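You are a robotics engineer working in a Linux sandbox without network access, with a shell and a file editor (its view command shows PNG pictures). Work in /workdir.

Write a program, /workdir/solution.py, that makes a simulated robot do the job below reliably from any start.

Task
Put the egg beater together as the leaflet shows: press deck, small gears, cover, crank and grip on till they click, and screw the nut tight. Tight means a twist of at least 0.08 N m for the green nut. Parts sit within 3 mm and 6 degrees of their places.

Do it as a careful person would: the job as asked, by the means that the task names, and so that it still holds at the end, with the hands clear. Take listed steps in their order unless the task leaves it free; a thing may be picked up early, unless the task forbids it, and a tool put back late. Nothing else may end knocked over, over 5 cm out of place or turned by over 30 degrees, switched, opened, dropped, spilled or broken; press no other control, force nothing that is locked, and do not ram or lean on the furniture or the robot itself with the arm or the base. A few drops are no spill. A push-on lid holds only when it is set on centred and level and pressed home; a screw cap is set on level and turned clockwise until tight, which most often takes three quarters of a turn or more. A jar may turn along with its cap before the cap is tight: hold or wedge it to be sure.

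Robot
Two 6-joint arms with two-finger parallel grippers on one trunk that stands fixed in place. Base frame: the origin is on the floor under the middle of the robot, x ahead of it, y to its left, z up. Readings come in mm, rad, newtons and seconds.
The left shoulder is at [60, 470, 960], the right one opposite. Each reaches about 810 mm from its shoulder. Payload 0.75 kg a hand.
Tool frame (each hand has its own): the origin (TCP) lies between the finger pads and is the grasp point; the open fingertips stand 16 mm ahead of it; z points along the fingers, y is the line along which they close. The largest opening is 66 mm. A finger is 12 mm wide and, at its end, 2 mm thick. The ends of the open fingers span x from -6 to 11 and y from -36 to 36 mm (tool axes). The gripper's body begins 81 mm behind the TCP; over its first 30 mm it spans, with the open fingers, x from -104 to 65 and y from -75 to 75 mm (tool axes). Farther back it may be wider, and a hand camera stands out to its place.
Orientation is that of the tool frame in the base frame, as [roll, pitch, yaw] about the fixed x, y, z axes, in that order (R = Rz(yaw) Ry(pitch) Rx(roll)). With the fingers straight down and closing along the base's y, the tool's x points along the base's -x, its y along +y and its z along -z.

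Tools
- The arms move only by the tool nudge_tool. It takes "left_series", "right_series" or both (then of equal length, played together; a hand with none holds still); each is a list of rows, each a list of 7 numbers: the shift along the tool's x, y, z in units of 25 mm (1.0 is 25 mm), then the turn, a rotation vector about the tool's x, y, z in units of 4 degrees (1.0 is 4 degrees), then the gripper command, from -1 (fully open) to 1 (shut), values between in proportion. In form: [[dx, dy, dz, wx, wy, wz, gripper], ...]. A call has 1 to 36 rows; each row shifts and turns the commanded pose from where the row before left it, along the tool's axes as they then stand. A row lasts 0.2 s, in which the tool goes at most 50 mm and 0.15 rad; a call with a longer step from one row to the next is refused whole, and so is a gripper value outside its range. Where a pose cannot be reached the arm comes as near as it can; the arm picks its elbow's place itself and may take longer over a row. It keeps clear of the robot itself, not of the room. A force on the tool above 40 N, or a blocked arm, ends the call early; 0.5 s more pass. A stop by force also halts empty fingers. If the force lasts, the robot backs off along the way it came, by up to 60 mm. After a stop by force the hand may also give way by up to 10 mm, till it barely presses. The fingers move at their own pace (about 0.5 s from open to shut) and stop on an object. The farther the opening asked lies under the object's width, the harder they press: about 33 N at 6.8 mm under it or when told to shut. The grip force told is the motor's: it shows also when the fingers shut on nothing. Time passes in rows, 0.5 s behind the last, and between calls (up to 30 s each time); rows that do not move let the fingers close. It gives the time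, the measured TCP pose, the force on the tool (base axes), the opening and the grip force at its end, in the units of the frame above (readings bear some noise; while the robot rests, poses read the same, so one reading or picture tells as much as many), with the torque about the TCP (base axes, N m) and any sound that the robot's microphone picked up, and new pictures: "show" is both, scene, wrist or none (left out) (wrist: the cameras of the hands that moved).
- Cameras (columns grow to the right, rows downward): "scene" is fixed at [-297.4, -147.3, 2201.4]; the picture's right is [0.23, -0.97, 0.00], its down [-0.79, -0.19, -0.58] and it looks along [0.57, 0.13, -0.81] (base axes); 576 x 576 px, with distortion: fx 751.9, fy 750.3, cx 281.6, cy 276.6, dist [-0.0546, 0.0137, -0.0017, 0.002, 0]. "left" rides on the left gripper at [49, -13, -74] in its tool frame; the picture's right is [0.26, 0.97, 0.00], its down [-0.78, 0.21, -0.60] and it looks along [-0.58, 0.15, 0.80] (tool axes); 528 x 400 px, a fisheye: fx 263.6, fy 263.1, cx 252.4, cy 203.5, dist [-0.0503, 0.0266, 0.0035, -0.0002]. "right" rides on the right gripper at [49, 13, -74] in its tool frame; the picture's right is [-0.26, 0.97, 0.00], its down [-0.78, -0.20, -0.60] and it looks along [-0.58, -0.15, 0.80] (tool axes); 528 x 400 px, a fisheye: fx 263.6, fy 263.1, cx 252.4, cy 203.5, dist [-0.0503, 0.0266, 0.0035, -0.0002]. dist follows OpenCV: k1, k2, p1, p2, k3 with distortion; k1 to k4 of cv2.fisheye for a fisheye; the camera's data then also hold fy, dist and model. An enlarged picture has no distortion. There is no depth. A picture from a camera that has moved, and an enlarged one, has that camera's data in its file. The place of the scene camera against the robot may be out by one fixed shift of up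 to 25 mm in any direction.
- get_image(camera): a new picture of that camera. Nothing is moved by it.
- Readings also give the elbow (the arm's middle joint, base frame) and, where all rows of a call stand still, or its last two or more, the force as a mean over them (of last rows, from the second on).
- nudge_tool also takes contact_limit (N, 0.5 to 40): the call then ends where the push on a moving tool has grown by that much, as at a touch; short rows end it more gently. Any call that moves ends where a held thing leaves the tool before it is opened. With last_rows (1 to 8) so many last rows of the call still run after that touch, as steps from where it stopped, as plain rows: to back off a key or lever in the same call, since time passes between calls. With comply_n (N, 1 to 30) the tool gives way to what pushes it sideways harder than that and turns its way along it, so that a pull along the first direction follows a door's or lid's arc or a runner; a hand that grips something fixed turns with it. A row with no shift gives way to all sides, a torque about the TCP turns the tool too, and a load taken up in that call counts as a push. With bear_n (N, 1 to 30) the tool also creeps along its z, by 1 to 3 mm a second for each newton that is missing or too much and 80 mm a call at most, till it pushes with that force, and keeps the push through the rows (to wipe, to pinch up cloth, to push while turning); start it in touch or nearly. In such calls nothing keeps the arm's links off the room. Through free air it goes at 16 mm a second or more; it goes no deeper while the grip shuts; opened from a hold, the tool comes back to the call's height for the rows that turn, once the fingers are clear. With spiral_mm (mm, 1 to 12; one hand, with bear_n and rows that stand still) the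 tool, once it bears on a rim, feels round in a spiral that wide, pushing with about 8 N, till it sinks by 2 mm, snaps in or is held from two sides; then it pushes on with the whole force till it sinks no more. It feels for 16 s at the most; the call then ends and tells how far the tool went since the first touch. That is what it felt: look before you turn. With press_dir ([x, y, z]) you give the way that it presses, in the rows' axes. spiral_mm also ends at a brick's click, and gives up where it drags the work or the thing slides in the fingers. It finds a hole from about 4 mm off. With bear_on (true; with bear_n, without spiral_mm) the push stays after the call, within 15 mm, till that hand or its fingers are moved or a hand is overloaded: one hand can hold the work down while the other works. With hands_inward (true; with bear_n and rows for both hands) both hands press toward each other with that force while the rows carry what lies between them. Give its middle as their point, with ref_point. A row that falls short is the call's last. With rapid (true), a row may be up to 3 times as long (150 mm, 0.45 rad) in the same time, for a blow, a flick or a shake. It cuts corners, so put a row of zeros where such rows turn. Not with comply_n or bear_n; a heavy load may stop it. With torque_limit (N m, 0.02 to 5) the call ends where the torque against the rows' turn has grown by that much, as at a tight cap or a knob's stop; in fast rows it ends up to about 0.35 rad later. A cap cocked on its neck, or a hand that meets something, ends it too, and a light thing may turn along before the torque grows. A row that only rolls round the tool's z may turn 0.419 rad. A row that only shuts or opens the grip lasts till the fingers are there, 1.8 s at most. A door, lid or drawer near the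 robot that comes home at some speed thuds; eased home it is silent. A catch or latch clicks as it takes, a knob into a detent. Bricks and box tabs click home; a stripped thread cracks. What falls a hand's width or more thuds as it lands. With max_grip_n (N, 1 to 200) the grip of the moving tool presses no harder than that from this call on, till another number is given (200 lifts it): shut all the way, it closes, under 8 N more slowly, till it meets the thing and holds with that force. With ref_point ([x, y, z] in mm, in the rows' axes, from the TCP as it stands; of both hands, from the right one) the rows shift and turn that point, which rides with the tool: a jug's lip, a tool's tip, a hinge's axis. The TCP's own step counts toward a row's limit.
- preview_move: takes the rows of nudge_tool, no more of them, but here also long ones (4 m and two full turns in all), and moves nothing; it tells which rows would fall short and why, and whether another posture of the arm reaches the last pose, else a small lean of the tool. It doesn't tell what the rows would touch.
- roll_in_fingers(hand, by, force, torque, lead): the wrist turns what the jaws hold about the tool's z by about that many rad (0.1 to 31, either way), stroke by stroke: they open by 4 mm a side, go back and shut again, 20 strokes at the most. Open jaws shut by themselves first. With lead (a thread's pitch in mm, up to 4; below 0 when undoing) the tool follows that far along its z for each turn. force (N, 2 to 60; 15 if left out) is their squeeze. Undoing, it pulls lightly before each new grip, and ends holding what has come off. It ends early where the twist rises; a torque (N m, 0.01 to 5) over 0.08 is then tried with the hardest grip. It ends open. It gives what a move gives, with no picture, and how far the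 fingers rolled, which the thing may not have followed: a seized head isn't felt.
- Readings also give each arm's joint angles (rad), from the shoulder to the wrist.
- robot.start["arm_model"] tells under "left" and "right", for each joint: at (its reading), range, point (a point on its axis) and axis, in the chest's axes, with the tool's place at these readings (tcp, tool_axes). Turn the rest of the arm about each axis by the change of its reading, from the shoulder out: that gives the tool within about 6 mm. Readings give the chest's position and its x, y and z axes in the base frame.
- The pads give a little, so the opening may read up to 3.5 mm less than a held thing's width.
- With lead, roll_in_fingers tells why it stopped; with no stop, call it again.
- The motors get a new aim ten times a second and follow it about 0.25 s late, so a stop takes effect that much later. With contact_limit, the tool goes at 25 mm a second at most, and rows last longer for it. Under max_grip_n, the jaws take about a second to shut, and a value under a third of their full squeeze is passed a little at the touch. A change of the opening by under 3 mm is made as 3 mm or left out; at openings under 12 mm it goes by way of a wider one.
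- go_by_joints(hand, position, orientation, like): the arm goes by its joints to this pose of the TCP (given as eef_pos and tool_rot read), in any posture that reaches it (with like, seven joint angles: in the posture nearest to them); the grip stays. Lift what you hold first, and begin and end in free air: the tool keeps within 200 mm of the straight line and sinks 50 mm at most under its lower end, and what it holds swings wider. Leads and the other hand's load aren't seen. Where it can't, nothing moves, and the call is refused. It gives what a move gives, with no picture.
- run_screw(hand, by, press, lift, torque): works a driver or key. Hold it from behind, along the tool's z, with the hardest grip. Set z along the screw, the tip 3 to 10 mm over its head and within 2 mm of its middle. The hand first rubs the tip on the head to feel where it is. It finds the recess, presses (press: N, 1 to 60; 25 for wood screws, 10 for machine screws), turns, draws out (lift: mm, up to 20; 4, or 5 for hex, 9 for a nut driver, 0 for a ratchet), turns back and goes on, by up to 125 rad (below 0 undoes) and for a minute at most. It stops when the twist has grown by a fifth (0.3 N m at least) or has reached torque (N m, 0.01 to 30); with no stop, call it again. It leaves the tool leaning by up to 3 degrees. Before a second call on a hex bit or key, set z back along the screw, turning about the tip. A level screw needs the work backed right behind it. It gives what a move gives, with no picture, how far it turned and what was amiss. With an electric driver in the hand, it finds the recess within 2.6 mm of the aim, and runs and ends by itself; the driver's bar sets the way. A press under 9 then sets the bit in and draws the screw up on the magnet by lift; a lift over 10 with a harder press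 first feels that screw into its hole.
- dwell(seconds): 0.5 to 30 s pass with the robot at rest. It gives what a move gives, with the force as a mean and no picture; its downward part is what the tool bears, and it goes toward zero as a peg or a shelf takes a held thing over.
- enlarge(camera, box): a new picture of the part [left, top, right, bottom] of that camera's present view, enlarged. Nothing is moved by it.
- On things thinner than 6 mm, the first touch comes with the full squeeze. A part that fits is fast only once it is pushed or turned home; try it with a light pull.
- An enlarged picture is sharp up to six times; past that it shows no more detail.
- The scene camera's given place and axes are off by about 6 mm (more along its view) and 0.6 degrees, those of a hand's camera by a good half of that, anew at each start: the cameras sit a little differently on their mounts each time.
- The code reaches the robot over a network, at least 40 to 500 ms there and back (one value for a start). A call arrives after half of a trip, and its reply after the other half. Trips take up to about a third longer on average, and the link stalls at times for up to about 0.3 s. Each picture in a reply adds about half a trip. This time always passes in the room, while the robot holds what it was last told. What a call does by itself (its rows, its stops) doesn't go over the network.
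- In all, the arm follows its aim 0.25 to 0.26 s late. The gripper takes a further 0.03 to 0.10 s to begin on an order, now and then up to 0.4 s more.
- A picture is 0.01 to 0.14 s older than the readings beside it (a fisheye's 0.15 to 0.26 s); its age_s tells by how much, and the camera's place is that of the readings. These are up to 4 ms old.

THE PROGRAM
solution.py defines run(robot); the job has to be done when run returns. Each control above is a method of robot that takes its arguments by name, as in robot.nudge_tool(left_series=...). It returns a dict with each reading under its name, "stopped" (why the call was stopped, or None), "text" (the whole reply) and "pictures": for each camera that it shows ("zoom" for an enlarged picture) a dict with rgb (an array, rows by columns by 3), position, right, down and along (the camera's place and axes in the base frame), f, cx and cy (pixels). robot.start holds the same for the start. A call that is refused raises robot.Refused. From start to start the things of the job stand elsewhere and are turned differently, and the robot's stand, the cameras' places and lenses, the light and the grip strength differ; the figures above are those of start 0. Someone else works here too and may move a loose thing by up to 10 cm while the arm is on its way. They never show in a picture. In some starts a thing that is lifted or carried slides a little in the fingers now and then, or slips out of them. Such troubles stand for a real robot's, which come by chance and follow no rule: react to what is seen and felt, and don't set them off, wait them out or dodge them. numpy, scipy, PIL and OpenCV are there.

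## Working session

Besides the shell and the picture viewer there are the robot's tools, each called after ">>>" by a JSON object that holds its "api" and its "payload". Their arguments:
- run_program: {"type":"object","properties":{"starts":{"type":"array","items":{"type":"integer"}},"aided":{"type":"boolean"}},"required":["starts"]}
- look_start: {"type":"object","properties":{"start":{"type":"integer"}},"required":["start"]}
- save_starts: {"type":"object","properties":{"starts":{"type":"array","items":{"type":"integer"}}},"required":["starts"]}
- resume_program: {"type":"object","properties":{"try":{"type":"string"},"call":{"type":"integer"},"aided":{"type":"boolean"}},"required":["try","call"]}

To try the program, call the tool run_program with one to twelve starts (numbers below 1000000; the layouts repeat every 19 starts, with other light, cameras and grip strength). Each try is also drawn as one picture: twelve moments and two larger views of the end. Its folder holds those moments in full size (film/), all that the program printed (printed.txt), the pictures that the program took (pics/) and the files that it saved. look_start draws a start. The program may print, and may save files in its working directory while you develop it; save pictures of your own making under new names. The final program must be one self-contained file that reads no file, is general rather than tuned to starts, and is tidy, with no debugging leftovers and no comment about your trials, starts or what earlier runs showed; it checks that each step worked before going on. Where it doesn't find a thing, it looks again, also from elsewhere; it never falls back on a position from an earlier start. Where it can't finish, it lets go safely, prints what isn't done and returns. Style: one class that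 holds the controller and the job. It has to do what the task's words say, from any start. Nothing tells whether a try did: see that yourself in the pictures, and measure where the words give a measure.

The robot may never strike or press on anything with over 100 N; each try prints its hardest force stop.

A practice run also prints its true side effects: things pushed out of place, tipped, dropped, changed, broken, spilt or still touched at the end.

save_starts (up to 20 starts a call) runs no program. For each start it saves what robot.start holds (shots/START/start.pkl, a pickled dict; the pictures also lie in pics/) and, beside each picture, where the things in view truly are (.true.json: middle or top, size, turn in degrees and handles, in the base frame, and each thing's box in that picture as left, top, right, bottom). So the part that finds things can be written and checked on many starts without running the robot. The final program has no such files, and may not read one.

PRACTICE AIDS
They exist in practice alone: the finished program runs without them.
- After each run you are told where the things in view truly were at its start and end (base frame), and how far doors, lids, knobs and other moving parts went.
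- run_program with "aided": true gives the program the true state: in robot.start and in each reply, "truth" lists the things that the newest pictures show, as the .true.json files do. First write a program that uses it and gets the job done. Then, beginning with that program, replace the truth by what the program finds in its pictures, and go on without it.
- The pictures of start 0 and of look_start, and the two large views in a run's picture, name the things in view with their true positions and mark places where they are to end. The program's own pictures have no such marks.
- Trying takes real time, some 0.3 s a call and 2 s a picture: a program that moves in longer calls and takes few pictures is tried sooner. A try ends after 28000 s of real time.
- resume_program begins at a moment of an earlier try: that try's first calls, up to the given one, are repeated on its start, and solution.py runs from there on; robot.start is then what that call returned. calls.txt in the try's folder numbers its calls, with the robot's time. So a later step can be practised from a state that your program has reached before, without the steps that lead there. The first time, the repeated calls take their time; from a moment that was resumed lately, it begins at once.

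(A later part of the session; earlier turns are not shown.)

```bash
cd /workdir; cat src/a_head.py src/a_shapes.py
```

```text
"""Assemble the egg beater: whisks, deck, drive gear, small gears, cover, crank, grip and nut.

Lengths are mm and angles rad. The arms calibrate themselves on the worktop's grain; all poses
are then true ones, as the hand cameras see them.
"""
from types import SimpleNamespace as Record

import cv2
import numpy as np
from scipy.spatial import cKDTree
from scipy.spatial.transform import Rotation

HANDS = ("left", "right")
OTHER = {"left": "right", "right": "left"}
MOVING = [0, 1, 3, 4, 5, 6]
TOP = 900.0
UP = np.array([0.0, 0.0, 1.0])
STAR = np.r_[np.eye(3), -np.eye(3)]
DEG = np.pi / 180
SPINS = np.arange(0, 360, 10) * DEG


def turn(vector):
    """The rotation matrix of a rotation vector."""
    return cv2.Rodrigues(np.asarray(vector, float))[0]


def turn_of(matrix):
    """The rotation vector of a rotation matrix."""
    return Rotation.from_matrix(matrix).as_rotvec()


def apart(pose, other):
    """The shift and the turn that lead from the other pose to this one."""
    return np.r_[pose[0] - other[0], turn_of(pose[1] @ other[1].T)]


def unit(v):
    return v / np.maximum(np.linalg.norm(v, axis=-1, keepdims=True), 1e-12)


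def square_up(matrix):
    u, _, vt = np.linalg.svd(matrix)
    return u @ vt


def wrap(angle, period=2 * np.pi):
    return (angle + period / 2) % period - period / 2


def among(thing, things):
    return any(thing is other for other in things)


def heading(angle):
    return np.array([np.cos(angle), np.sin(angle), 0.0])


def bearing(v):
    return np.arctan2(v[1], v[0])


def righting(axis):
    """The least turn that makes an axis point straight up."""
    return turn(unit(np.cross(axis, UP)) * np.arccos(np.clip(axis[2], -1, 1)))


def leaning(lean, azimuth, roll=0.0):
    """Tool axes with the fingers leaning from straight down toward the azimuth."""
    z = np.sin(lean) * heading(azimuth) - np.cos(lean) * UP
    y = heading(azimuth + np.pi / 2)
    return np.c_[np.cross(y, z), y, z] @ turn([0, 0, roll])


def to_pixels(view, local):
    """Pixels of points that are given in a camera's own axes."""
    x, y, z = local[..., 0], local[..., 1], local[..., 2]
    if view.dist is None:
        scale = 1 / np.maximum(z, 1e-3)
    else:
        radius = np.hypot(x, y) + 1e-9
        angle = np.arctan2(radius, z)
        scale = angle * np.polyval([*view.dist[::-1], 1], angle ** 2) / radius
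    return np.stack([x * scale, y * scale], -1) * view.focal + view.centre


def to_rays(view, pixels):
    """Unit rays through pixels, in the camera's own axes."""
    flat = (np.asarray(pixels, float) - view.centre) / view.focal
    if view.dist is None:
        return unit(np.concatenate([flat, np.ones_like(flat[..., :1])], -1))
    radius = np.linalg.norm(flat, axis=-1, keepdims=True) + 1e-9
    angle = radius
    for _ in range(10):
        angle = radius / np.polyval([*view.dist[::-1], 1], angle ** 2)
    return np.concatenate([flat / radius * np.sin(angle), np.cos(angle)], -1)


def project(view, points):
    return to_pixels(view, (np.asarray(points, float) - view.place) @ view.axes)


def on_level(view, pixels, height):
    """Where the rays through pixels meet a level plane."""
    rays = to_rays(view, pixels) @ view.axes.T
    return view.place + rays * ((height - view.place[2]) / rays[..., 2:])


def sample(image, pixels, outside=0):
    pixels = pixels.astype(np.float32)
    return cv2.remap(image, pixels[..., 0], pixels[..., 1], cv2.INTER_LINEAR,
                     borderMode=cv2.BORDER_CONSTANT, borderValue=(outside,) * 4)


def blur(image, sigma):
    return cv2.GaussianBlur(image, (0, 0), sigma)


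def widen(mask, size):
    return cv2.dilate(mask.astype(np.uint8), np.ones((size, size), np.uint8)) > 0


# The part of the worktop that is mapped, one cell to the millimetre.
GRID = np.stack([*np.mgrid[180:720, -620:460], np.full((540, 1080), TOP)], -1).astype(float)
CELLS = GRID[::2, ::2]

# Spreads of an arm's errors: joint zeros, sag, base shift, camera shift, camera turn, base tilt.
ERROR_SPREAD = np.r_[[4 * DEG] * 6, [0.3 * DEG] * 3, [6.0] * 3, [4.0] * 3, [0.4 * DEG] * 5]

# Poses from which the worktop is surveyed: the TCP, then lean, azimuth and roll in degrees.
SURVEY = {
    "left": [(270, 370, 1130, -5, 0, 0), (330, 330, 1130, 15, -15, 0), (300, 260, 1120, -5, -10, 0),
             (330, 210, 1110, 20, -60, -35), (340, 70, 1110, 5, -20, 0),
             (420, 60, 1085, 42, -55, 0), (400, 170, 1090, 35, -25, 25), (330, 150, 1120, 12, -90, -30)],
    "right": [(300, -340, 1110, -5, 0, 0), (360, -400, 1090, 22, 20, 40), (300, -130, 1110, 0, 0, 0),
              (380, -250, 1100, 20, 0, -10), (430, -110, 1070, 42, 50, 0), (420, -260, 1050, 40, 60, 25),
              (350, -90, 1100, 18, 85, 25)],
}
PARK = {"left": np.array([250.0, 330.0, 1170.0]), "right": np.array([270.0, -370.0, 1150.0])}

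# Reading less command of each joint while it turns backward and forward, and how that grows with
# the level distance of the TCP from the joint.
PLAY = np.array([[0.18, 0.2, 0.9, 0.12, 0.2, 0.22], [-0.15, -0.2, -0.08, -0.18, -0.27, -0.2]]) * DEG
SAG = np.array([[0, 4.05, 0, 2.5, 1.8, 0], [0, 0.7, 0, 2.5, 1.8, 0]]) * DEG / 1000
# Turns of the joints that are too small to matter, and the joints' stiffness in N mm a rad.
STILL = np.array([0.015, 0.04, 0.03, 0.08, 0.04, 0.1]) * DEG
STIFFNESS = np.array([60.0, 265.0, 250.0, 25.0, 95.0, 25.0]) * 1000
# How far the wrist may be from the shoulder.
REACH = 596.0

# For each part: how high above its foot it is held and its width there; the height of its foot over
# the worktop when it is home, when it first meets what it goes on, and when it is brought over the
# beater; whether it clicks.
PARTS = {kind: Record(**dict(zip(("height", "width", "seat", "gate", "entry", "clicks"), row))) for kind, *row in (
    ("jar", 0, 0, 0, 0, 0, False),
    ("whisk", 82, 6, 9, 24, 102, False),
    ("deck", 33, 10, 84, 109, 124, True),
    ("drive", 19, 20, 97.6, 155.5, 165, False),
    ("gear", 10, 14, 98, 117, 130, True),
    ("cover", 26, 32, 97.6, 134, 162, True),
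    ("crank", 2.5, 28, 132, 155.5, 165, True),
    ("grip", 8, 18, 140, 159, 168, True),
    ("nut", 4, 26, 144, 155.5, 166, False))}
# How each part looks from above: its tint and the spread of that, the radius that it fills and the
# radius beyond which it ends.
LOOKS = {kind: Record(**dict(zip(("tint", "spread", "inner", "outer"), row))) for kind, *row in (
    ("deck", (-0.24, 0.11, 0.95), (0.15, 0.15, 0.3), 62, 70),
    ("cover", (0.75, 0.04, 0.25), (0.24, 0.2, 0.55), 48, 58),
    ("jar", (0.27, 0.05, 0.12), (0.13, 0.1, 0.35), 60, 68),
    ("rack", (-0.02, -0.23, 0.3), (0.14, 0.09, 0.35), 24, 62),
    ("crank", (-0.24, 0.11, 0.95), (0.15, 0.15, 0.35), 12, 48),
    ("drive", (-0.65, 0.65, -0.15), (0.25, 0.25, 0.7), 14, 32),
    ("gear", (0.0, -1.1, 0.15), (0.25, 0.35, 0.7), 7, 16),
    ("nut", (-0.7, -0.57, 0.4), (0.25, 0.25, 0.7), 10, 19),
    ("grip", (0.85, 0.0, 0.0), (0.22, 0.2, 0.5), 8, 22))}
# How a part may rest on the worktop if not upright: the tilt of its axis and the height of its foot.
RESTS = {"grip": [(87 * DEG, 9.15)]}
# The least share of a part's edges that a fit has to find in whole pictures and in enlarged ones.
SEEN, PLAIN = 0.3, 0.4
# The pushes, in newtons, with which a part is eased on, slid down its pin and made to click.
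EASY, GUIDED, FIRM = 3.0, 8.0, 31.0


class Trouble(Exception):
    """A step cannot be finished."""



def circle(x, y, radius, z):
    """The corners of a level circle; the radius may be a function of the angle."""
    angles = np.linspace(0, 2 * np.pi, 193)
    radii = radius(angles) if callable(radius) else radius
    return np.c_[x + radii * np.cos(angles), y + radii * np.sin(angles), z + 0 * angles]


def teeth(count):
    """The edges of a gear's teeth."""
    pitch = 0.625 * count
    tooth = np.array([[pitch - 1.55, -1.15, 8], [pitch + 1.25, -0.42, 8], [pitch + 1.25, 0.42, 8],
                      [pitch - 1.55, 1.15, 8]])
    edges = [tooth, (tooth - 8 * UP)[1:3], [tooth[1], tooth[1] - 8 * UP], [tooth[2], tooth[2] - 8 * UP]]
    return [edge @ turn([0, 0, 2 * np.pi * k / count]) for k in range(count) for edge in edges]


def shape(lathes, edges=(), blocks=(), bulk=(), period=0.0, wires=()):
    """A part's form, with its origin in the middle of its foot.

    lathes: (x, [(radius, z), ...]), turned solids that show edges and hide things.
    edges: further edges, each as a chain of corners.
    blocks: (x, radius, low z, high z), further cylinders that hide things.
    bulk: further such cylinders, which are only in the hands' way.
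    period: the turn after which the part looks the same; 0 if it is round.
    wires: the middle lines of thin wires, each as a chain of corners.
    """
    edges, blocks, cones = list(edges), list(blocks), []
    for x, profile in lathes:
        edges += [circle(x, 0, radius, z) for radius, z in profile]
        for (r0, z0), (r1, z1) in zip(profile, profile[1:]):
            if z1 > z0:
                cones.append((x, r0, z0, r1, z1))
                blocks.append((x, min(r0, r1), z0, z1))
    points, tangents = map(np.concatenate, zip(*[along(edge) for edge in edges]))
    return Record(points=points, tangents=tangents, cones=cones, blocks=blocks, bulk=blocks + list(bulk),
                  wires=[along(wire, 1.0) for wire in wires], period=period,
                  middle=np.array([19 * (period > 4), 0, points[:, 2].max() / 2]))


def along(corners, gap=0.5):
    """Evenly spaced points on a chain of corners, and its direction there."""
    corners = np.asarray(corners, float)
    steps = np.diff(corners, axis=0)
    ends = np.cumsum(np.linalg.norm(steps, axis=1))
    count = max(1, round(ends[-1] / gap))
    at = (np.arange(count) + 0.5) * ends[-1] / count
    piece = np.searchsorted(ends, at)
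    tangents = unit(steps[piece])
    return corners[piece + 1] - tangents * (ends[piece] - at)[:, None], tangents


def flutes(angles):
    return 12.75 + 0.45 * np.cos(12 * angles)


SIDES = (-30.0, 30.0)
WIRE = 0.85
LOOP = [(5.3, 13.3), (17.4, 17), (22.5, 28.7), (20.8, 51.5), (4.1, 72)]
SHAPES = {
    "jar": shape([(x, [(7.5, 4.3), (7.5, 7.3), (2, 7.3), (2, 21), (1.3, 23)]) for x in SIDES],
                 [circle(0, 0, radius, z) for radius, z in ((64, 0), (64, 4), (64, 92), (61, 92))],
                 bulk=[(0, 64, 0, 92)], period=np.pi),
    "rack": shape([], [[(-60, -26, 14), (60, -26, 14), (60, 26, 14), (-60, 26, 14), (-60, -26, 14)]],
                  bulk=[(x, 29, 0, 14) for x in (-42, -14, 14, 42)] + [(x, 3, 0, 30) for x in (-38, 38)],
                  period=np.pi),
    "whisk": shape([(0, [(6.5, 0), (6.5, 16), (3, 20.3), (3, 104.3), (1.1, 108)])],
                   bulk=[(0, 25, 12, 62), (0, 12, 62, 75)], period=np.pi / 3,
                   wires=[[radius * heading(k * np.pi / 3) + z * UP for radius, z in LOOP] for k in range(6)]),
    "deck": shape([(0, [(60, 0), (60, 8), (66, 8), (66, 13)]),
                   (0, [(5, 13), (5, 58.3), (4, 59.5), (3, 59.5), (3, 69.8), (1.7, 71.4)])],
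                  [circle(x, 0, 3.65, 13) for x in SIDES] + [circle(0, 0, 43.4, 19.4), circle(0, 0, 46.4, 18)],
                  bulk=[(0, 46.4, 13, 19.4)], period=np.pi),
    "drive": shape([(0, [(10, 8), (10, 33.5), (9.3, 34.2), (8, 34.2), (8, 45.2), (7.2, 46)])],
                   [circle(0, 0, 5.3, 46), *teeth(32)], [(0, 19.5, 0, 8)], [(0, 21, 0, 8)], np.pi / 16),
    "gear": shape([(0, [(7, 8), (7, 18)])], [circle(0, 0, 3.15, 18), *teeth(16)],
                  [(0, 9.5, 0, 8)], [(0, 11, 0, 8)], np.pi / 8),
    "cover": shape([(0, [(51, 0), (51, 23), (50, 24), (16, 24), (16, 32), (15, 33)])],
                   [circle(0, 0, 10.6, 33)]),
    "crank": shape([(0, [(14.1, 0), (14.1, 12)]), (50, [(3, 8), (3, 25.3), (2, 26.7)])],
                   [circle(0, 0, 8.2, 12)] + [[(14, y, z), (58, y, z)] for y in (-7, 7) for z in (0.5, 7.7)],
                   [(x, 6.9, 0, 7.6) for x in range(13, 55, 5)], [(53, 9.5, 0, 8)], 2 * np.pi),
    "grip": shape([(0, [(9.15, 0), (9.15, 20.5), (10.55, 24.5), (9.3, 28.5), (5, 30.5)])],
                  [circle(0, 0, 3.3, 0)], bulk=[(0, 10.6, 21, 29)]),
    "nut": shape([], [circle(0, 0, flutes, 0.8), circle(0, 0, flutes, 13), circle(0, 0, 10, 16)]
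                 + [[13.2 * heading(k * np.pi / 6) + z * UP for z in (1, 13)] for k in range(12)],
                 [(0, 12.2, 0, 13), (0, 10, 13, 16)], [(0, 13.2, 0, 14)], np.pi / 6),
}


def part(kind, place, axes=np.eye(3)):
    return Record(kind=kind, place=np.array(place, float), axes=np.array(axes, float), covered=False)


def is_lying(thing):
    return thing.axes[2, 2] < 0.7


def middle(thing):
    return thing.place + thing.axes @ SHAPES[thing.kind].middle


def outline(thing, eye, stride):
    """Points along a part's edges as seen from the eye, and their tangents."""
    model = SHAPES[thing.kind]
    eye = (eye - thing.place) @ thing.axes
    pieces = [(model.points, model.tangents)]
    for x, r0, z0, r1, z1 in model.cones:
        toward = eye - [x, 0, z0]
        cosine = (r0 + (r1 - r0) / (z1 - z0) * toward[2]) / np.hypot(*toward[:2])
        for side in (-1, 1) * (abs(cosine) < 0.9).item():
            out = heading(bearing(toward) + side * np.arccos(cosine))
            pieces.append(along([[x, 0, z0] + r0 * out, [x, 0, z1] + r1 * out]))
    for points, tangents in model.wires:
        out = WIRE * unit(np.cross(tangents, eye - points))
        pieces += [(points + out, tangents), (points - out, tangents)]
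    points, tangents = (np.concatenate(piece)[::stride] for piece in zip(*pieces))
    return thing.place + points @ thing.axes.T, tangents @ thing.axes.T


def hidden_by(thing, points, eye):
    """Which points a part hides from the eye."""
    start = (points - thing.place) @ thing.axes
    ray = (eye - points) @ thing.axes + 1e-9
    hidden = np.zeros(len(points), bool)
    for x, radius, low, high in SHAPES[thing.kind].blocks:
        ends = (np.array([[low + 0.03], [high - 0.03]]) - start[:, 2]) / ray[:, 2]
        first, last = np.maximum(ends.min(0), 0), np.minimum(ends.max(0), 1)
        flat = start[:, :2] - [x, 0]
        nearest = np.clip(-(flat * ray[:, :2]).sum(1) / (ray[:, :2] ** 2).sum(1), first, last)
        hidden |= (first < last) & (np.linalg.norm(flat + nearest[:, None] * ray[:, :2], axis=1)
                                    < radius - 0.05)
    return hidden


def distance_to(thing, points):
    """How far points are from a part; below 0 inside it."""
    local = (points - thing.place) @ thing.axes
    gaps = []
    for x, radius, low, high in SHAPES[thing.kind].bulk:
        aside = np.hypot(local[:, 0] - x, local[:, 1]) - radius
        if thing.kind == "jar":
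            aside = np.maximum(aside, -3 - aside)
        over = np.maximum(low - local[:, 2], local[:, 2] - high)
        gaps.append(np.where(np.minimum(aside, over) > 0, np.hypot(aside, over), np.maximum(aside, over)))
    return np.min(gaps, axis=0)


# The fingertip's lower corner, and one finger as half-spaces a x + b y + c z <= d with y from its
# inner face outward, both in the tool's axes.
TIP = np.array([8.5, 0.0, 15.5])
FINGER = np.array([[0, -1, 0, 0.5], [0, 0, 1, 17], [0, 0, -1, 75], [0, 1, 0.45, 10.7],
                   [1, 0, 0.28, 14], [-1, 0, 0.36, 10.5]])


def box(*sides, gap=12):
    """Points that fill a box."""
    return np.stack(np.meshgrid(*[np.linspace(low, high, 2 + int((high - low) / gap))
                                  for low, high in sides]), -1).reshape(-1, 3)


FINGER_POINTS = np.concatenate([
    box((-3.5 - 0.36 * back, 8.5 + 0.3 * back), (0, min(2.3 + 0.43 * back, 27)), (15.5 - back,) * 2,
        gap=4 + back / 8) for back in (0, 3, 6, 10, 14, 19, 24, 30, 37, 45, 53, 62, 75)])
BODY_POINTS = np.concatenate([box((40, 64), (-24, 24), (-90, -69)), box((-112, -55), (-24, 24), (-134, -95), gap=20),
                              box((-30, 28), (-72, 72), (-110, -70), gap=20),
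                              box((-30, 30), (-30, 30), (-230, -130), gap=31)])


def hand_points(opening):
    """Points that stand for a hand, in the tool's axes."""
    finger = FINGER_POINTS + [0, opening / 2, 0]
    return np.concatenate([finger, finger * [1, -1, 1], BODY_POINTS])


def part_points(thing):
    """Points that stand for a part."""
    rims = [circle(x, 0, radius, z)[::8] for x, radius, *levels in SHAPES[thing.kind].bulk for z in levels]
    return thing.place + np.concatenate(rims) @ thing.axes.T


def hidden_by_fingers(hand, points, eye):
    """Which points the fingers of a hand, given as (TCP, axes, opening), hide from the eye."""
    tcp, axes, opening = hand
    hidden = np.zeros(len(points), bool)
    for side in (-1, 1):
        mirror = np.array([1, side, 1])
        start = (points - tcp) @ axes * mirror - [0, opening / 2, 0]
        ray = (eye - points) @ axes * mirror
        room, rate = FINGER[:, 3] - start @ FINGER[:, :3].T, ray @ FINGER[:, :3].T + 1e-12
        first = np.where(rate < 0, room / rate, 0).max(1)
        last = np.where(rate > 0, room / rate, 1).min(1)
        hidden |= np.maximum(first, 0) < np.minimum(last, 1)
    return hidden


def shown(view, points):
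    """Which points, of an array of any shape, a whole picture shows from near enough."""
    pixels = project(view, points)
    seen = ((pixels > 0) & (pixels < np.array(view.rgb.shape[1::-1]) - 1)).all(-1)
    seen &= (np.linalg.norm(pixels - view.centre, axis=-1) < 265) & (np.linalg.norm(points - view.place, axis=-1) < 450)
    for hand in view.hands:
        seen[seen] = ~hidden_by_fingers(hand, points[seen], view.place)
    return seen


def contrast(view, sigma):
    """The picture's colour gradients, by columns and by rows."""
    cache = vars(view).setdefault("gradients", {})
    if sigma not in cache:
        smooth = blur(np.sqrt(view.rgb.astype(np.float32) + 8), sigma)
        grey = smooth.mean(2, keepdims=True)
        smooth = grey + 1.6 * (smooth - grey)
        cache[sigma] = [cv2.Sobel(smooth, cv2.CV_32F, *order, scale=sigma / 8)
                        for order in ((1, 0), (0, 1))]
    return cache[sigma]


def edge_strength(view, pixels, normals, sigma):
    """How plainly an edge with these normals runs through these pixels, from 0 to 1."""
    by_x, by_y = (sample(image, pixels) for image in contrast(view, sigma))
    nx, ny = normals[:, None, :1], normals[:, None, 1:]
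    across = ((by_x * nx + by_y * ny) ** 2).sum(2)
    along = ((by_y * nx - by_x * ny) ** 2).sum(2)
    strength = np.sqrt(np.maximum(across - 3 * along, 0))
    return strength / (strength + 0.35)


def visible_edges(view, thing, scene):
    """The edge points of a part that the view shows, with their pixels and normals."""
    scale = view.focal[0] / np.linalg.norm(thing.place - view.place)
    points, tangents = outline(thing, view.place, max(1, round(9 / scale)))
    pixels = project(view, points)
    seen = ((pixels > 4) & (pixels < np.array(view.rgb.shape[1::-1]) - 5)).all(1)
    seen &= ((points - view.place) @ view.axes[:, 2] > 10) & ((points[:, 2] > TOP + 97) | (not thing.covered))
    for other in scene:
        seen[seen] = ~hidden_by(other, points[seen], view.place)
    for hand in view.hands:
        seen[seen] = ~hidden_by_fingers(hand, points[seen], view.place)
    ahead = unit(project(view, points + 0.01 * tangents) - pixels)
    return points[seen], pixels[seen], (ahead[:, ::-1] * [1, -1])[seen]


def pixel_slopes(view, points):
    """How the pixels of points move with the points."""
    pixels = project(view, points)
    return np.stack([project(view, points + 0.01 * axis) - pixels for axis in np.eye(3)], -1) / 0.01


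def displace(thing, shift, spin, pivot):
    rotation = turn(spin)
    thing.place = pivot + rotation @ (thing.place - pivot) + shift
    thing.axes = rotation @ thing.axes


def search(views, things, scene, reach, spins=(UP * 0,), axes=np.eye(3), pivot=None):
    """Shift parts together, within the reach along three axes, and turn them to where most edges show.

    Returns the shift and a score of the edges.
    """
    step = max(0.4, max(reach) / 10)
    shifts = np.stack(np.meshgrid(*[np.arange(-int(r / step), int(r / step) + 1) * step
                                    for r in reach]), -1).reshape(-1, 3) @ axes.T
    scores = np.zeros((len(spins), len(shifts)))
    pivot = middle(things[0]) if pivot is None else pivot
    for score, spin in zip(scores, spins):
        for thing in things:
            displace(thing, 0, spin, pivot)
        for view in views:
            for thing in things:
                points, pixels, normals = visible_edges(view, thing, scene)
                if len(points):
                    few = slice(None, None, 1 + len(points) // 200)
                    moved = pixels[few, None] + shifts @ pixel_slopes(view, points[few]).transpose(0, 2, 1)
                    scale = view.focal[0] / np.linalg.norm(thing.place - view.place)
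                    sigma = int(np.clip(0.45 * step * scale + 0.5, 1, 4))
                    score += (edge_strength(view, moved, normals[few], sigma) - 0.15).sum(0) * few.step
        for thing in things:
            displace(thing, 0, -spin, pivot)
    scores *= 1 - 0.06 * (shifts ** 2).sum(1) / max(reach) ** 2
    spin, shift = np.unravel_index(scores.argmax(), scores.shape)
    for thing in things:
        displace(thing, shifts[shift], spins[spin], pivot)
    return shifts[shift], scores.max()


def register(view, things, scene, reach):
    """Shift a view sideways and up or down to where it shows most edges of these parts."""
    shift = search([view], things, scene, reach)[0]
    for thing in [view, *things]:
        thing.place = thing.place - shift


def yaws(span, step):
    """Turns about the vertical, spread over the span."""
    count = max(1, round(span / step))
    return (np.arange(count) - count // 2)[:, None] * span / count * UP


def fit(views, groups, scene, widths=np.geomspace(1.2, 0.11, 13), slack=8.0):
    """Move groups of parts, and all views but the first a little, until the edges lie on those seen.

    A group is (parts, pivot, spreads of the shift and the turn in base axes). For each group and
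    view, the number of edge points found and the number sought are returned.
    """
    loose = slack * np.array([0.25] * 3 + [0.05 * DEG] * 3)
    spreads = np.concatenate([group[2] for group in groups] + [0 * loose] + [loose] * (len(views) - 1))
    total = np.zeros(len(spreads))
    found = np.zeros((len(groups), len(views), 2))
    for width in widths:
        normal, pull = np.eye(len(total)), -total
        found[:] = 0
        for v, view in enumerate(views):
            for g, (things, pivot, _) in enumerate(groups):
                for thing in things:
                    points, pixels, normals = visible_edges(view, thing, scene)
                    if not len(points):
                        continue
                    slopes = np.einsum("na,nai->ni", normals, pixel_slopes(view, points))
                    scale = np.linalg.norm(slopes, axis=1).mean()
                    offsets, weights = nearest_edges(view, pixels, normals, max(width * scale, 1.0))
                    found[g, v] += (weights > 0.2).sum(), len(points)
                    rows = np.zeros((len(points), len(total)))
                    rows[:, 6 * g:6 * g + 6] = np.c_[slopes, np.cross(points - pivot, slopes)]
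                    at = 6 * (len(groups) + v)
                    rows[:, at:at + 6] = -np.c_[slopes, np.cross(points - view.place, slopes)]
                    rows *= spreads
                    weights = weights / max(width * scale, 1.5) ** 2
                    normal += (rows * weights[:, None]).T @ rows
                    pull = pull + rows.T @ (weights * offsets)
        step = np.linalg.solve(normal, pull) * (1.4 if width > 0.2 else 1)
        total = total + step
        step = (step * spreads).reshape(-1, 6)
        for (things, pivot, _), change in zip(groups, step):
            for thing in things:
                displace(thing, change[:3], change[3:], pivot)
        for view, change in zip(views, step[len(groups):]):
            displace(view, change[:3], change[3:], view.place)
    return found


def share(found):
    """The share of the edge points sought that a fit found."""
    return found[..., 0].sum() / max(found[..., 1].sum(), 1)


def nearest_edges(view, pixels, normals, width):
    """For each edge point, the offset in pixels to the edge that it most likely is, and its weight."""
    offsets = np.arange(-int(2.5 * width) - 2, int(2.5 * width) + 3, dtype=float)
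    tangents = normals[:, ::-1] * [-1, 1]
    strength = np.mean([edge_strength(view, (pixels + shift * tangents)[:, None]
                                      + offsets[:, None] * normals[:, None], normals, 1)
                        for shift in (-2.0, 0.0, 2.0)], 0)
    before, middle, after = strength[:, :-2], strength[:, 1:-1], strength[:, 2:]
    peaks = (middle > before) & (middle >= after)
    fine = offsets[1:-1] + peaks * (after - before) / (2 * np.maximum(2 * middle - before - after, 1e-6))
    merit = peaks * middle * np.exp(-0.5 * (fine / width) ** 2)
    best = np.arange(len(pixels)), merit.argmax(1)
    return fine[best], merit[best]
```

```bash
cd /workdir; cat src/b_arm.py src/b_plan.py
```

```text
class EggBeater:
    """The controller of both arms and the job that they do."""

    def __init__(self, robot):
        self.robot = robot
        self.reading = robot.start
        self.sounds = []
        self.parts = [part(kind, GRID[0, 0]) for kind in (
            "jar", "deck", "cover", "rack", "whisk", "whisk", "crank", "drive", "gear", "gear", "nut", "grip")]
        self.built = self.parts[:1]
        self.things = []
        self.arms = {hand: self.make_arm(hand) for hand in HANDS}
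        self.take(robot.start)

    # ---- Kinematics ----

    def make_arm(self, hand):
        model = self.reading["arm_model"][hand]
        chest = np.array(self.reading["chest position"])
        points = np.array(model["point"])[MOVING] + chest
        place, axes = self.read_pose(hand)
        picture = self.reading["pictures"][hand]
        view = square_up(np.c_[picture["right"], picture["down"], picture["along"]])
        return Record(zero=np.array(model["at"])[MOVING], limits=np.array(model["range"])[MOVING],
                      points=points, axes=unit(np.array(model["axis"])[MOVING]),
                      tcp=np.array(model["tcp"]) + chest,
                      tool=square_up(np.array(model["tool_axes"]).T), shoulder=points[1],
                      errors=np.zeros(len(ERROR_SPREAD)), play=PLAY.copy(), command=None,
                      joints=None, grip=-1.0, load=None, hold=None,
                      mount=((picture["position"] - place) @ axes, axes.T @ view))

    def forward(self, hand, joints):
        """The TCP, the tool axes and the Jacobian of the ideal arm."""
        arm = self.arms[hand]
        rotation, shift = np.eye(3), np.zeros(3)
        points, axes = np.empty((6, 3)), np.empty((6, 3))
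        for i in range(6):
            points[i], axes[i] = rotation @ arm.points[i] + shift, rotation @ arm.axes[i]
            step = turn(arm.axes[i] * (joints[i] - arm.zero[i]))
            shift = shift + rotation @ (arm.points[i] - step @ arm.points[i])
            rotation = rotation @ step
        tcp = rotation @ arm.tcp + shift
        return tcp, rotation @ arm.tool, np.r_[np.cross(axes, tcp - points).T, axes.T]

    def true_forward(self, hand, joints, errors=None):
        """As forward, but for the real arm at these joint readings."""
        errors = self.arms[hand].errors if errors is None else errors
        bent = joints + errors[:6]
        bent[[1, 2, 4]] -= errors[6:9] * self.forward(hand, joints)[2][2, [1, 2, 4]] / 300
        tcp, axes, jacobian = self.forward(hand, bent)
        shoulder, tilt = self.arms[hand].shoulder, turn([*errors[18:20], 0])
        return shoulder + errors[9:12] + tilt @ (tcp - shoulder), tilt @ axes, jacobian

    def inverse(self, hand, place, axes, joints, model=None):
        """The joint readings, near the given ones, for a pose; None if it is out of reach."""
        limits = self.arms[hand].limits
        for _ in range(40):
            *pose, jacobian = (model or self.true_forward)(hand, joints)
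            miss = apart((place, axes), pose)
            if np.abs(miss * [1, 1, 1, 200, 200, 200]).max() < 0.01:
                inside = (joints > limits[:, 0] + 0.04) & (joints < limits[:, 1] - 0.04)
                return joints if inside.all() else None
            step = np.linalg.lstsq(jacobian, miss, rcond=None)[0]
            joints = joints + step * min(1, 0.3 / np.abs(step).max())
        return None

    def posture(self, hand, place, axes):
        """The joint readings, roughly, for a pose; None if it is out of reach or awkward."""
        arm = self.arms[hand]
        upper, fore = arm.points[2] - arm.shoulder, arm.points[4] - arm.points[2]
        wrist = place - np.linalg.norm(arm.tcp - arm.points[4]) * axes[:, 2] - arm.shoulder
        a, b, c = np.linalg.norm([upper, fore, wrist], axis=1)
        if not 200 < c < REACH + 3:
            return None
        ahead = unit((upper + fore) * [1, 1, 0])
        first, second = (np.arctan2(link[2], link @ ahead) for link in (upper, fore))
        rise = np.arcsin(wrist[2] / c) + np.arccos((a * a + c * c - b * b) / (2 * a * c))
        bend = np.arccos((c * c - a * a - b * b) / (2 * a * b))
        sense = arm.axes[0, 2]
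        joints = np.r_[arm.zero[:3] + [sense * wrap(bearing(wrist) - bearing(ahead)), first - rise,
                                       bend - first + second], 0, 0, 0]
        straight = self.forward(hand, joints)[1]
        joints[3:] = Rotation.from_matrix(straight.T @ axes).as_euler("ZYZ") * [sense, 1, sense]
        joints = joints - arm.errors[:6]
        inside = (joints > arm.limits[:, 0] + 0.1) & (joints < arm.limits[:, 1] - 0.1)
        return joints if inside.all() and joints[4] > 13 * DEG else None

    def read_pose(self, hand):
        return (np.array(self.reading[hand + "_eef_pos"]),
                Rotation.from_euler("xyz", self.reading[hand + "_tool_rot"]).as_matrix())

    def joints(self, hand):
        return self.arms[hand].joints

    def pose(self, hand):
        return self.true_forward(hand, self.joints(hand))[:2]

    def azimuth(self, hand, place):
        return bearing(place - self.arms[hand].shoulder)

    def stretch(self, hand, place, axes):
        """How far the wrist is from the shoulder at this pose."""
        return np.linalg.norm(place - 200 * axes[:, 2] - self.arms[hand].shoulder)

    # ---- Motion ----

    def listen(self, reply):
        self.sounds += [line for line in reply["text"].splitlines() if line.startswith("heard")]

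    def take(self, reply):
        """Note a reply's sounds and its joint angles, refined by the finer reading of the TCP."""
        self.reading = reply
        weight = np.array([0.01, 0.01, 0.01, 1, 1, 1])
        self.listen(reply)
        for hand, arm in self.arms.items():
            joints = np.array(reply[hand + "_joint angles"])[MOVING]
            *pose, jacobian = self.forward(hand, joints)
            miss = apart(self.read_pose(hand), pose) * weight
            system = np.r_[jacobian * weight[:, None], np.eye(6)]
            arm.joints = joints + np.linalg.lstsq(system, np.r_[miss, np.zeros(6)], rcond=None)[0]
            if arm.load is not None:
                tcp, tool = self.pose(hand)
                arm.load.place, arm.load.axes = tcp + tool @ arm.hold[0], tool @ arm.hold[1]

    def synchronise(self, hand, command):
        """Give the arm, in free air, an absolute command close by, so that its command is known."""
        place, axes = self.forward(hand, command)[:2]
        self.take(self.robot.go_by_joints(
            hand=hand, position=place.tolist(), like=self.reading[hand + "_joint angles"],
            orientation=Rotation.from_matrix(axes).as_euler("xyz").tolist()))
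        self.arms[hand].command = command

    def rows(self, hand, commands):
        """The rows that take the arm's command through these joint angles."""
        arm = self.arms[hand]
        place, axes = self.forward(hand, arm.command)[:2]
        rows = []
        for command in commands:
            goal, goal_axes = self.forward(hand, command)[:2]
            spin = turn_of(axes.T @ goal_axes)
            count = 1 + int(max(np.linalg.norm(goal - place) / 48, np.linalg.norm(spin) / 0.145))
            for _ in range(count):
                shift = axes.T @ (goal - place) / count
                rows.append([*(shift / 25), *(spin / count / (4 * DEG)), arm.grip])
                axes = axes @ turn(spin / count)
            place, arm.command = goal, command
        return [[float(value) for value in row] for row in rows]

    def send(self, hand, commands, rest=0, **options):
        """Play joint commands; False if the robot stopped them."""
        arm = self.arms[hand]
        rows = self.rows(hand, [*commands] + [commands[-1]] * rest)
        for first in range(0, len(rows), 36):
            self.take(self.robot.nudge_tool(**{hand + "_series": rows[first:first + 36]}, **options))
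            if self.reading["stopped"]:
                arm.command = self.joints(hand)
                return False
        return True

    def lags(self, hand, joints):
        """How far each joint rests from its command after turning backward and forward."""
        return self.arms[hand].play - SAG * self.forward(hand, joints)[2][2]

    def lead(self, hand, path):
        """Commands that make the joints follow a path in spite of their play."""
        arm = self.arms[hand]
        before = self.joints(hand)
        lag = before - arm.command
        commands = []
        for joints in path:
            change = joints - before
            lag = np.where(np.abs(change) > STILL, np.where(change < 0, *self.lags(hand, joints)), lag)
            commands.append(joints - lag)
            before = joints
        return commands

    def learn_play(self, hand, before, goal):
        """Note how each joint lags after a move from these angles toward those."""
        arm = self.arms[hand]
        now = self.joints(hand)
        for i in np.flatnonzero(np.abs(goal - before) > STILL):
            side = int(goal[i] > before[i])
            surprise = np.clip(now[i] - goal[i], -0.5 * DEG, 0.5 * DEG)
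            arm.play[side, i] += 0.7 * surprise
            arm.play[1 - side, i] += 0.2 * surprise
        arm.play += 0.05 * (PLAY - arm.play)

    def follow(self, hand, path, rest=0):
        """Take the joints along a path in free air."""
        before = path[-2] if len(path) > 1 else self.joints(hand)
        done = self.send(hand, self.lead(hand, path), rest)
        self.check_hold(hand)
        if not done:
            raise Trouble(f"the {hand} hand was stopped: {self.reading['stopped']}")
        if np.linalg.norm(self.pose(hand)[0] - self.true_forward(hand, path[-1])[0]) > 35:
            raise Trouble(f"the {hand} hand fell short")
        self.learn_play(hand, before, path[-1])

    def line(self, hand, joints, poses, step):
        """Joint angles from the given ones along straight lines through poses of the true tool."""
        place, axes = self.true_forward(hand, joints)[:2]
        path = []
        for goal, goal_axes in poses:
            spin = turn_of(goal_axes @ axes.T)
            count = 1 + int(max(np.linalg.norm(goal - place), 300 * np.linalg.norm(spin)) / step)
            for share in np.arange(1, count + 1) / count:
                joints = self.inverse(hand, place + (goal - place) * share, turn(spin * share) @ axes, joints)
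                if joints is None:
                    raise Trouble(f"the {hand} hand cannot reach {np.round(goal)}")
                path.append(joints)
            place, axes = goal, goal_axes
        return path

    def move(self, hand, *poses, step=12.0, rest=0):
        """Go straight through poses in free air."""
        self.follow(hand, self.line(hand, self.joints(hand), poses, step), rest)

    def swing(self, hand, start, goal):
        """Joint angles between two postures, at a gentle pace."""
        jacobian = self.forward(hand, (start + goal) / 2)[2]
        change = goal - start
        count = 2 + int(max(np.linalg.norm(jacobian[:3] @ change) / 30, np.abs(change).max() / 0.11))
        shares = np.arange(1, count + 1) / count
        return list(start + np.outer(shares - np.sin(2 * np.pi * shares) / (4 * np.pi), change))

    def miss(self, hand, place, axes, point=np.zeros(3)):
        """How far a point of the tool is from where this pose puts it, and the turn missing."""
        tcp, tool = self.pose(hand)
        return place + axes @ point - tcp - tool @ point, turn_of(axes @ tool.T)

    def settle(self, hand, place, axes, within=0.5, point=np.zeros(3)):
        """Go to a pose close by, and correct until a point of the tool is within so much of its place."""
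        for attempt in range(8):
            shift, spin = self.miss(hand, place, axes, point)
            error = max(np.linalg.norm(shift * [1, 1, 0.4]), np.linalg.norm(spin) / (1.5 * DEG))
            if error < within * (1 + 0.1 * attempt):
                break
            self.move(hand, (place, axes))

    def set_grip(self, hand, opening, force=200):
        """Open the fingers to a width, or shut them with opening 0."""
        arm = self.arms[hand]
        arm.grip = float(np.clip(1 - opening / 33, -1, 1))
        self.send(hand, [arm.command], rest=1, max_grip_n=force)
        return self.opening(hand)

    def opening(self, hand):
        return self.reading[hand + "_grip_width"]

    # ---- Keeping clear ----

    def clearance(self, points, ignore=(), enough=50):
        """The least distance of points from the worktop and the things on it."""
        gap = min(enough, points[:, 2].min() - TOP)
        low, high = points.min(0) - 140, points.max(0) + 140
        carried = [arm.load for arm in self.arms.values()]
        for thing in self.things:
            if ((low < thing.place) & (thing.place < high)).all() and not among(thing, [*ignore, *carried]):
                gap = min(gap, distance_to(thing, points).min())
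        if self.things:
            hob = np.maximum(self.area.back - points[:, 0], points[:, 2] - TOP - 48)
            beyond = points[:, 1] + 0.4 * points[:, 0] - self.area.left
            leaflet = np.maximum(0.6 * (points[:, 2] - TOP - np.minimum(1.4 * beyond, 270)), 200 - points[:, 0])
            gap = min(gap, hob.min(), leaflet.min())
        return gap

    def body(self, hand, pose=None, opening=None, loaded=True):
        """Points that stand for a hand at a pose, and for what it holds."""
        arm = self.arms[hand]
        place, axes = pose or self.pose(hand)
        points = hand_points(self.opening(hand) if opening is None else opening)
        if loaded and arm.load is not None:
            points = np.r_[points, part_points(part(arm.load.kind, *arm.hold))]
        return place + points @ axes.T

    def raised(self, hand, place, axes, height):
        """Poses from this one up to a height, drawn toward the shoulder as the reach demands."""
        reach = max(REACH, self.stretch(hand, place, axes))
        poses = []
        for z in np.linspace(place[2], height, 2 + int(abs(height - place[2]) / 20))[1:]:
            spot = np.r_[place[:2], z]
            wrist = spot - 200 * axes[:, 2] - self.arms[hand].shoulder
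            excess = np.hypot(*wrist[:2]) - np.sqrt(reach ** 2 - wrist[2] ** 2)
            poses.append((spot - max(excess, 0) * heading(bearing(wrist)), axes))
        return poses

    def solve(self, hand, place, axes):
        """The joint readings for a pose; None if it is out of reach."""
        joints = self.posture(hand, place, axes)
        return None if joints is None else self.inverse(hand, place, axes, joints)

    def limb(self, hand, joints):
        """Points that stand for a hand, its load and its forearm."""
        arm = self.arms[hand]
        place, axes = self.true_forward(hand, joints)[:2]
        waist, shoulder = map(turn, ((joints - arm.zero)[:, None] * arm.axes)[:2])
        elbow = arm.shoulder + waist @ shoulder @ (arm.points[2] - arm.shoulder)
        forearm = np.linspace(place - 200 * axes[:, 2], elbow, 8)[:, None] + 35 * STAR
        return np.r_[self.body(hand, (place, axes))[::3], forearm.reshape(-1, 3)]

    def route(self, hand, place, axes):
        """The lowest clear way to a pose, as its room and three paths: up, across and down."""
        here, tool = self.pose(hand)
        goal = self.solve(hand, place, axes)
        if goal is None:
            raise Trouble(f"the {hand} hand cannot reach {np.round(place)}")
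        other = cKDTree(self.limb(OTHER[hand], self.joints(OTHER[hand])))
        best = -np.inf, []
        for height in range(int(min(here[2], place[2])), 1230, 25):
            try:
                up, down = ([joints] + (self.line(hand, joints, self.raised(hand, spot, turned, height), 21)
                                        if height > spot[2] else [])
                            for joints, spot, turned in ((self.joints(hand), here, tool), (goal, place, axes)))
            except Trouble:
                continue
            across = self.swing(hand, up[-1], down[-1])
            room = np.inf
            for joints in [up[-1], *across, *down, *up[1:]]:
                pose = self.true_forward(hand, joints)[:2]
                upright = min(np.linalg.norm((pose[0] - end)[:2]) for end in (here, place)) < 3
                if not upright or among(joints, [up[-1], *across]):
                    room = min(room, self.clearance(self.body(hand, pose)))
                room = min(room, other.query(self.limb(hand, joints))[0].min() - 15)
                if room < best[0]:
                    break
            if room > best[0] + 1:
                best = room, [up[1:], across, down[-2::-1]]
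            if room > 22:
                break
        return best

    def travel(self, hand, place, axes, rest=0):
        """Go to a pose, over whatever is in the way."""
        room, paths = self.route(hand, place, axes)
        if room < 20 and not self.is_parked(OTHER[hand]) and self.arms[OTHER[hand]].load is None:
            self.park(OTHER[hand])
            room, paths = self.route(hand, place, axes)
        if room < 5:
            raise Trouble(f"no clear way for the {hand} hand to {np.round(place)}")
        up, across, down = paths
        self.follow(hand, up + across)
        if self.things:
            self.synchronise(hand, self.arms[hand].command)
        self.follow(hand, down or across[-1:], rest)

    def is_parked(self, hand):
        return np.linalg.norm(self.pose(hand)[0] - PARK[hand]) < 40

    def park(self, hand):
        if not self.is_parked(hand):
            for path in self.route(hand, PARK[hand], leaning(10 * DEG, self.azimuth(hand, PARK[hand])))[1]:
                if path:
                    self.follow(hand, path)
```

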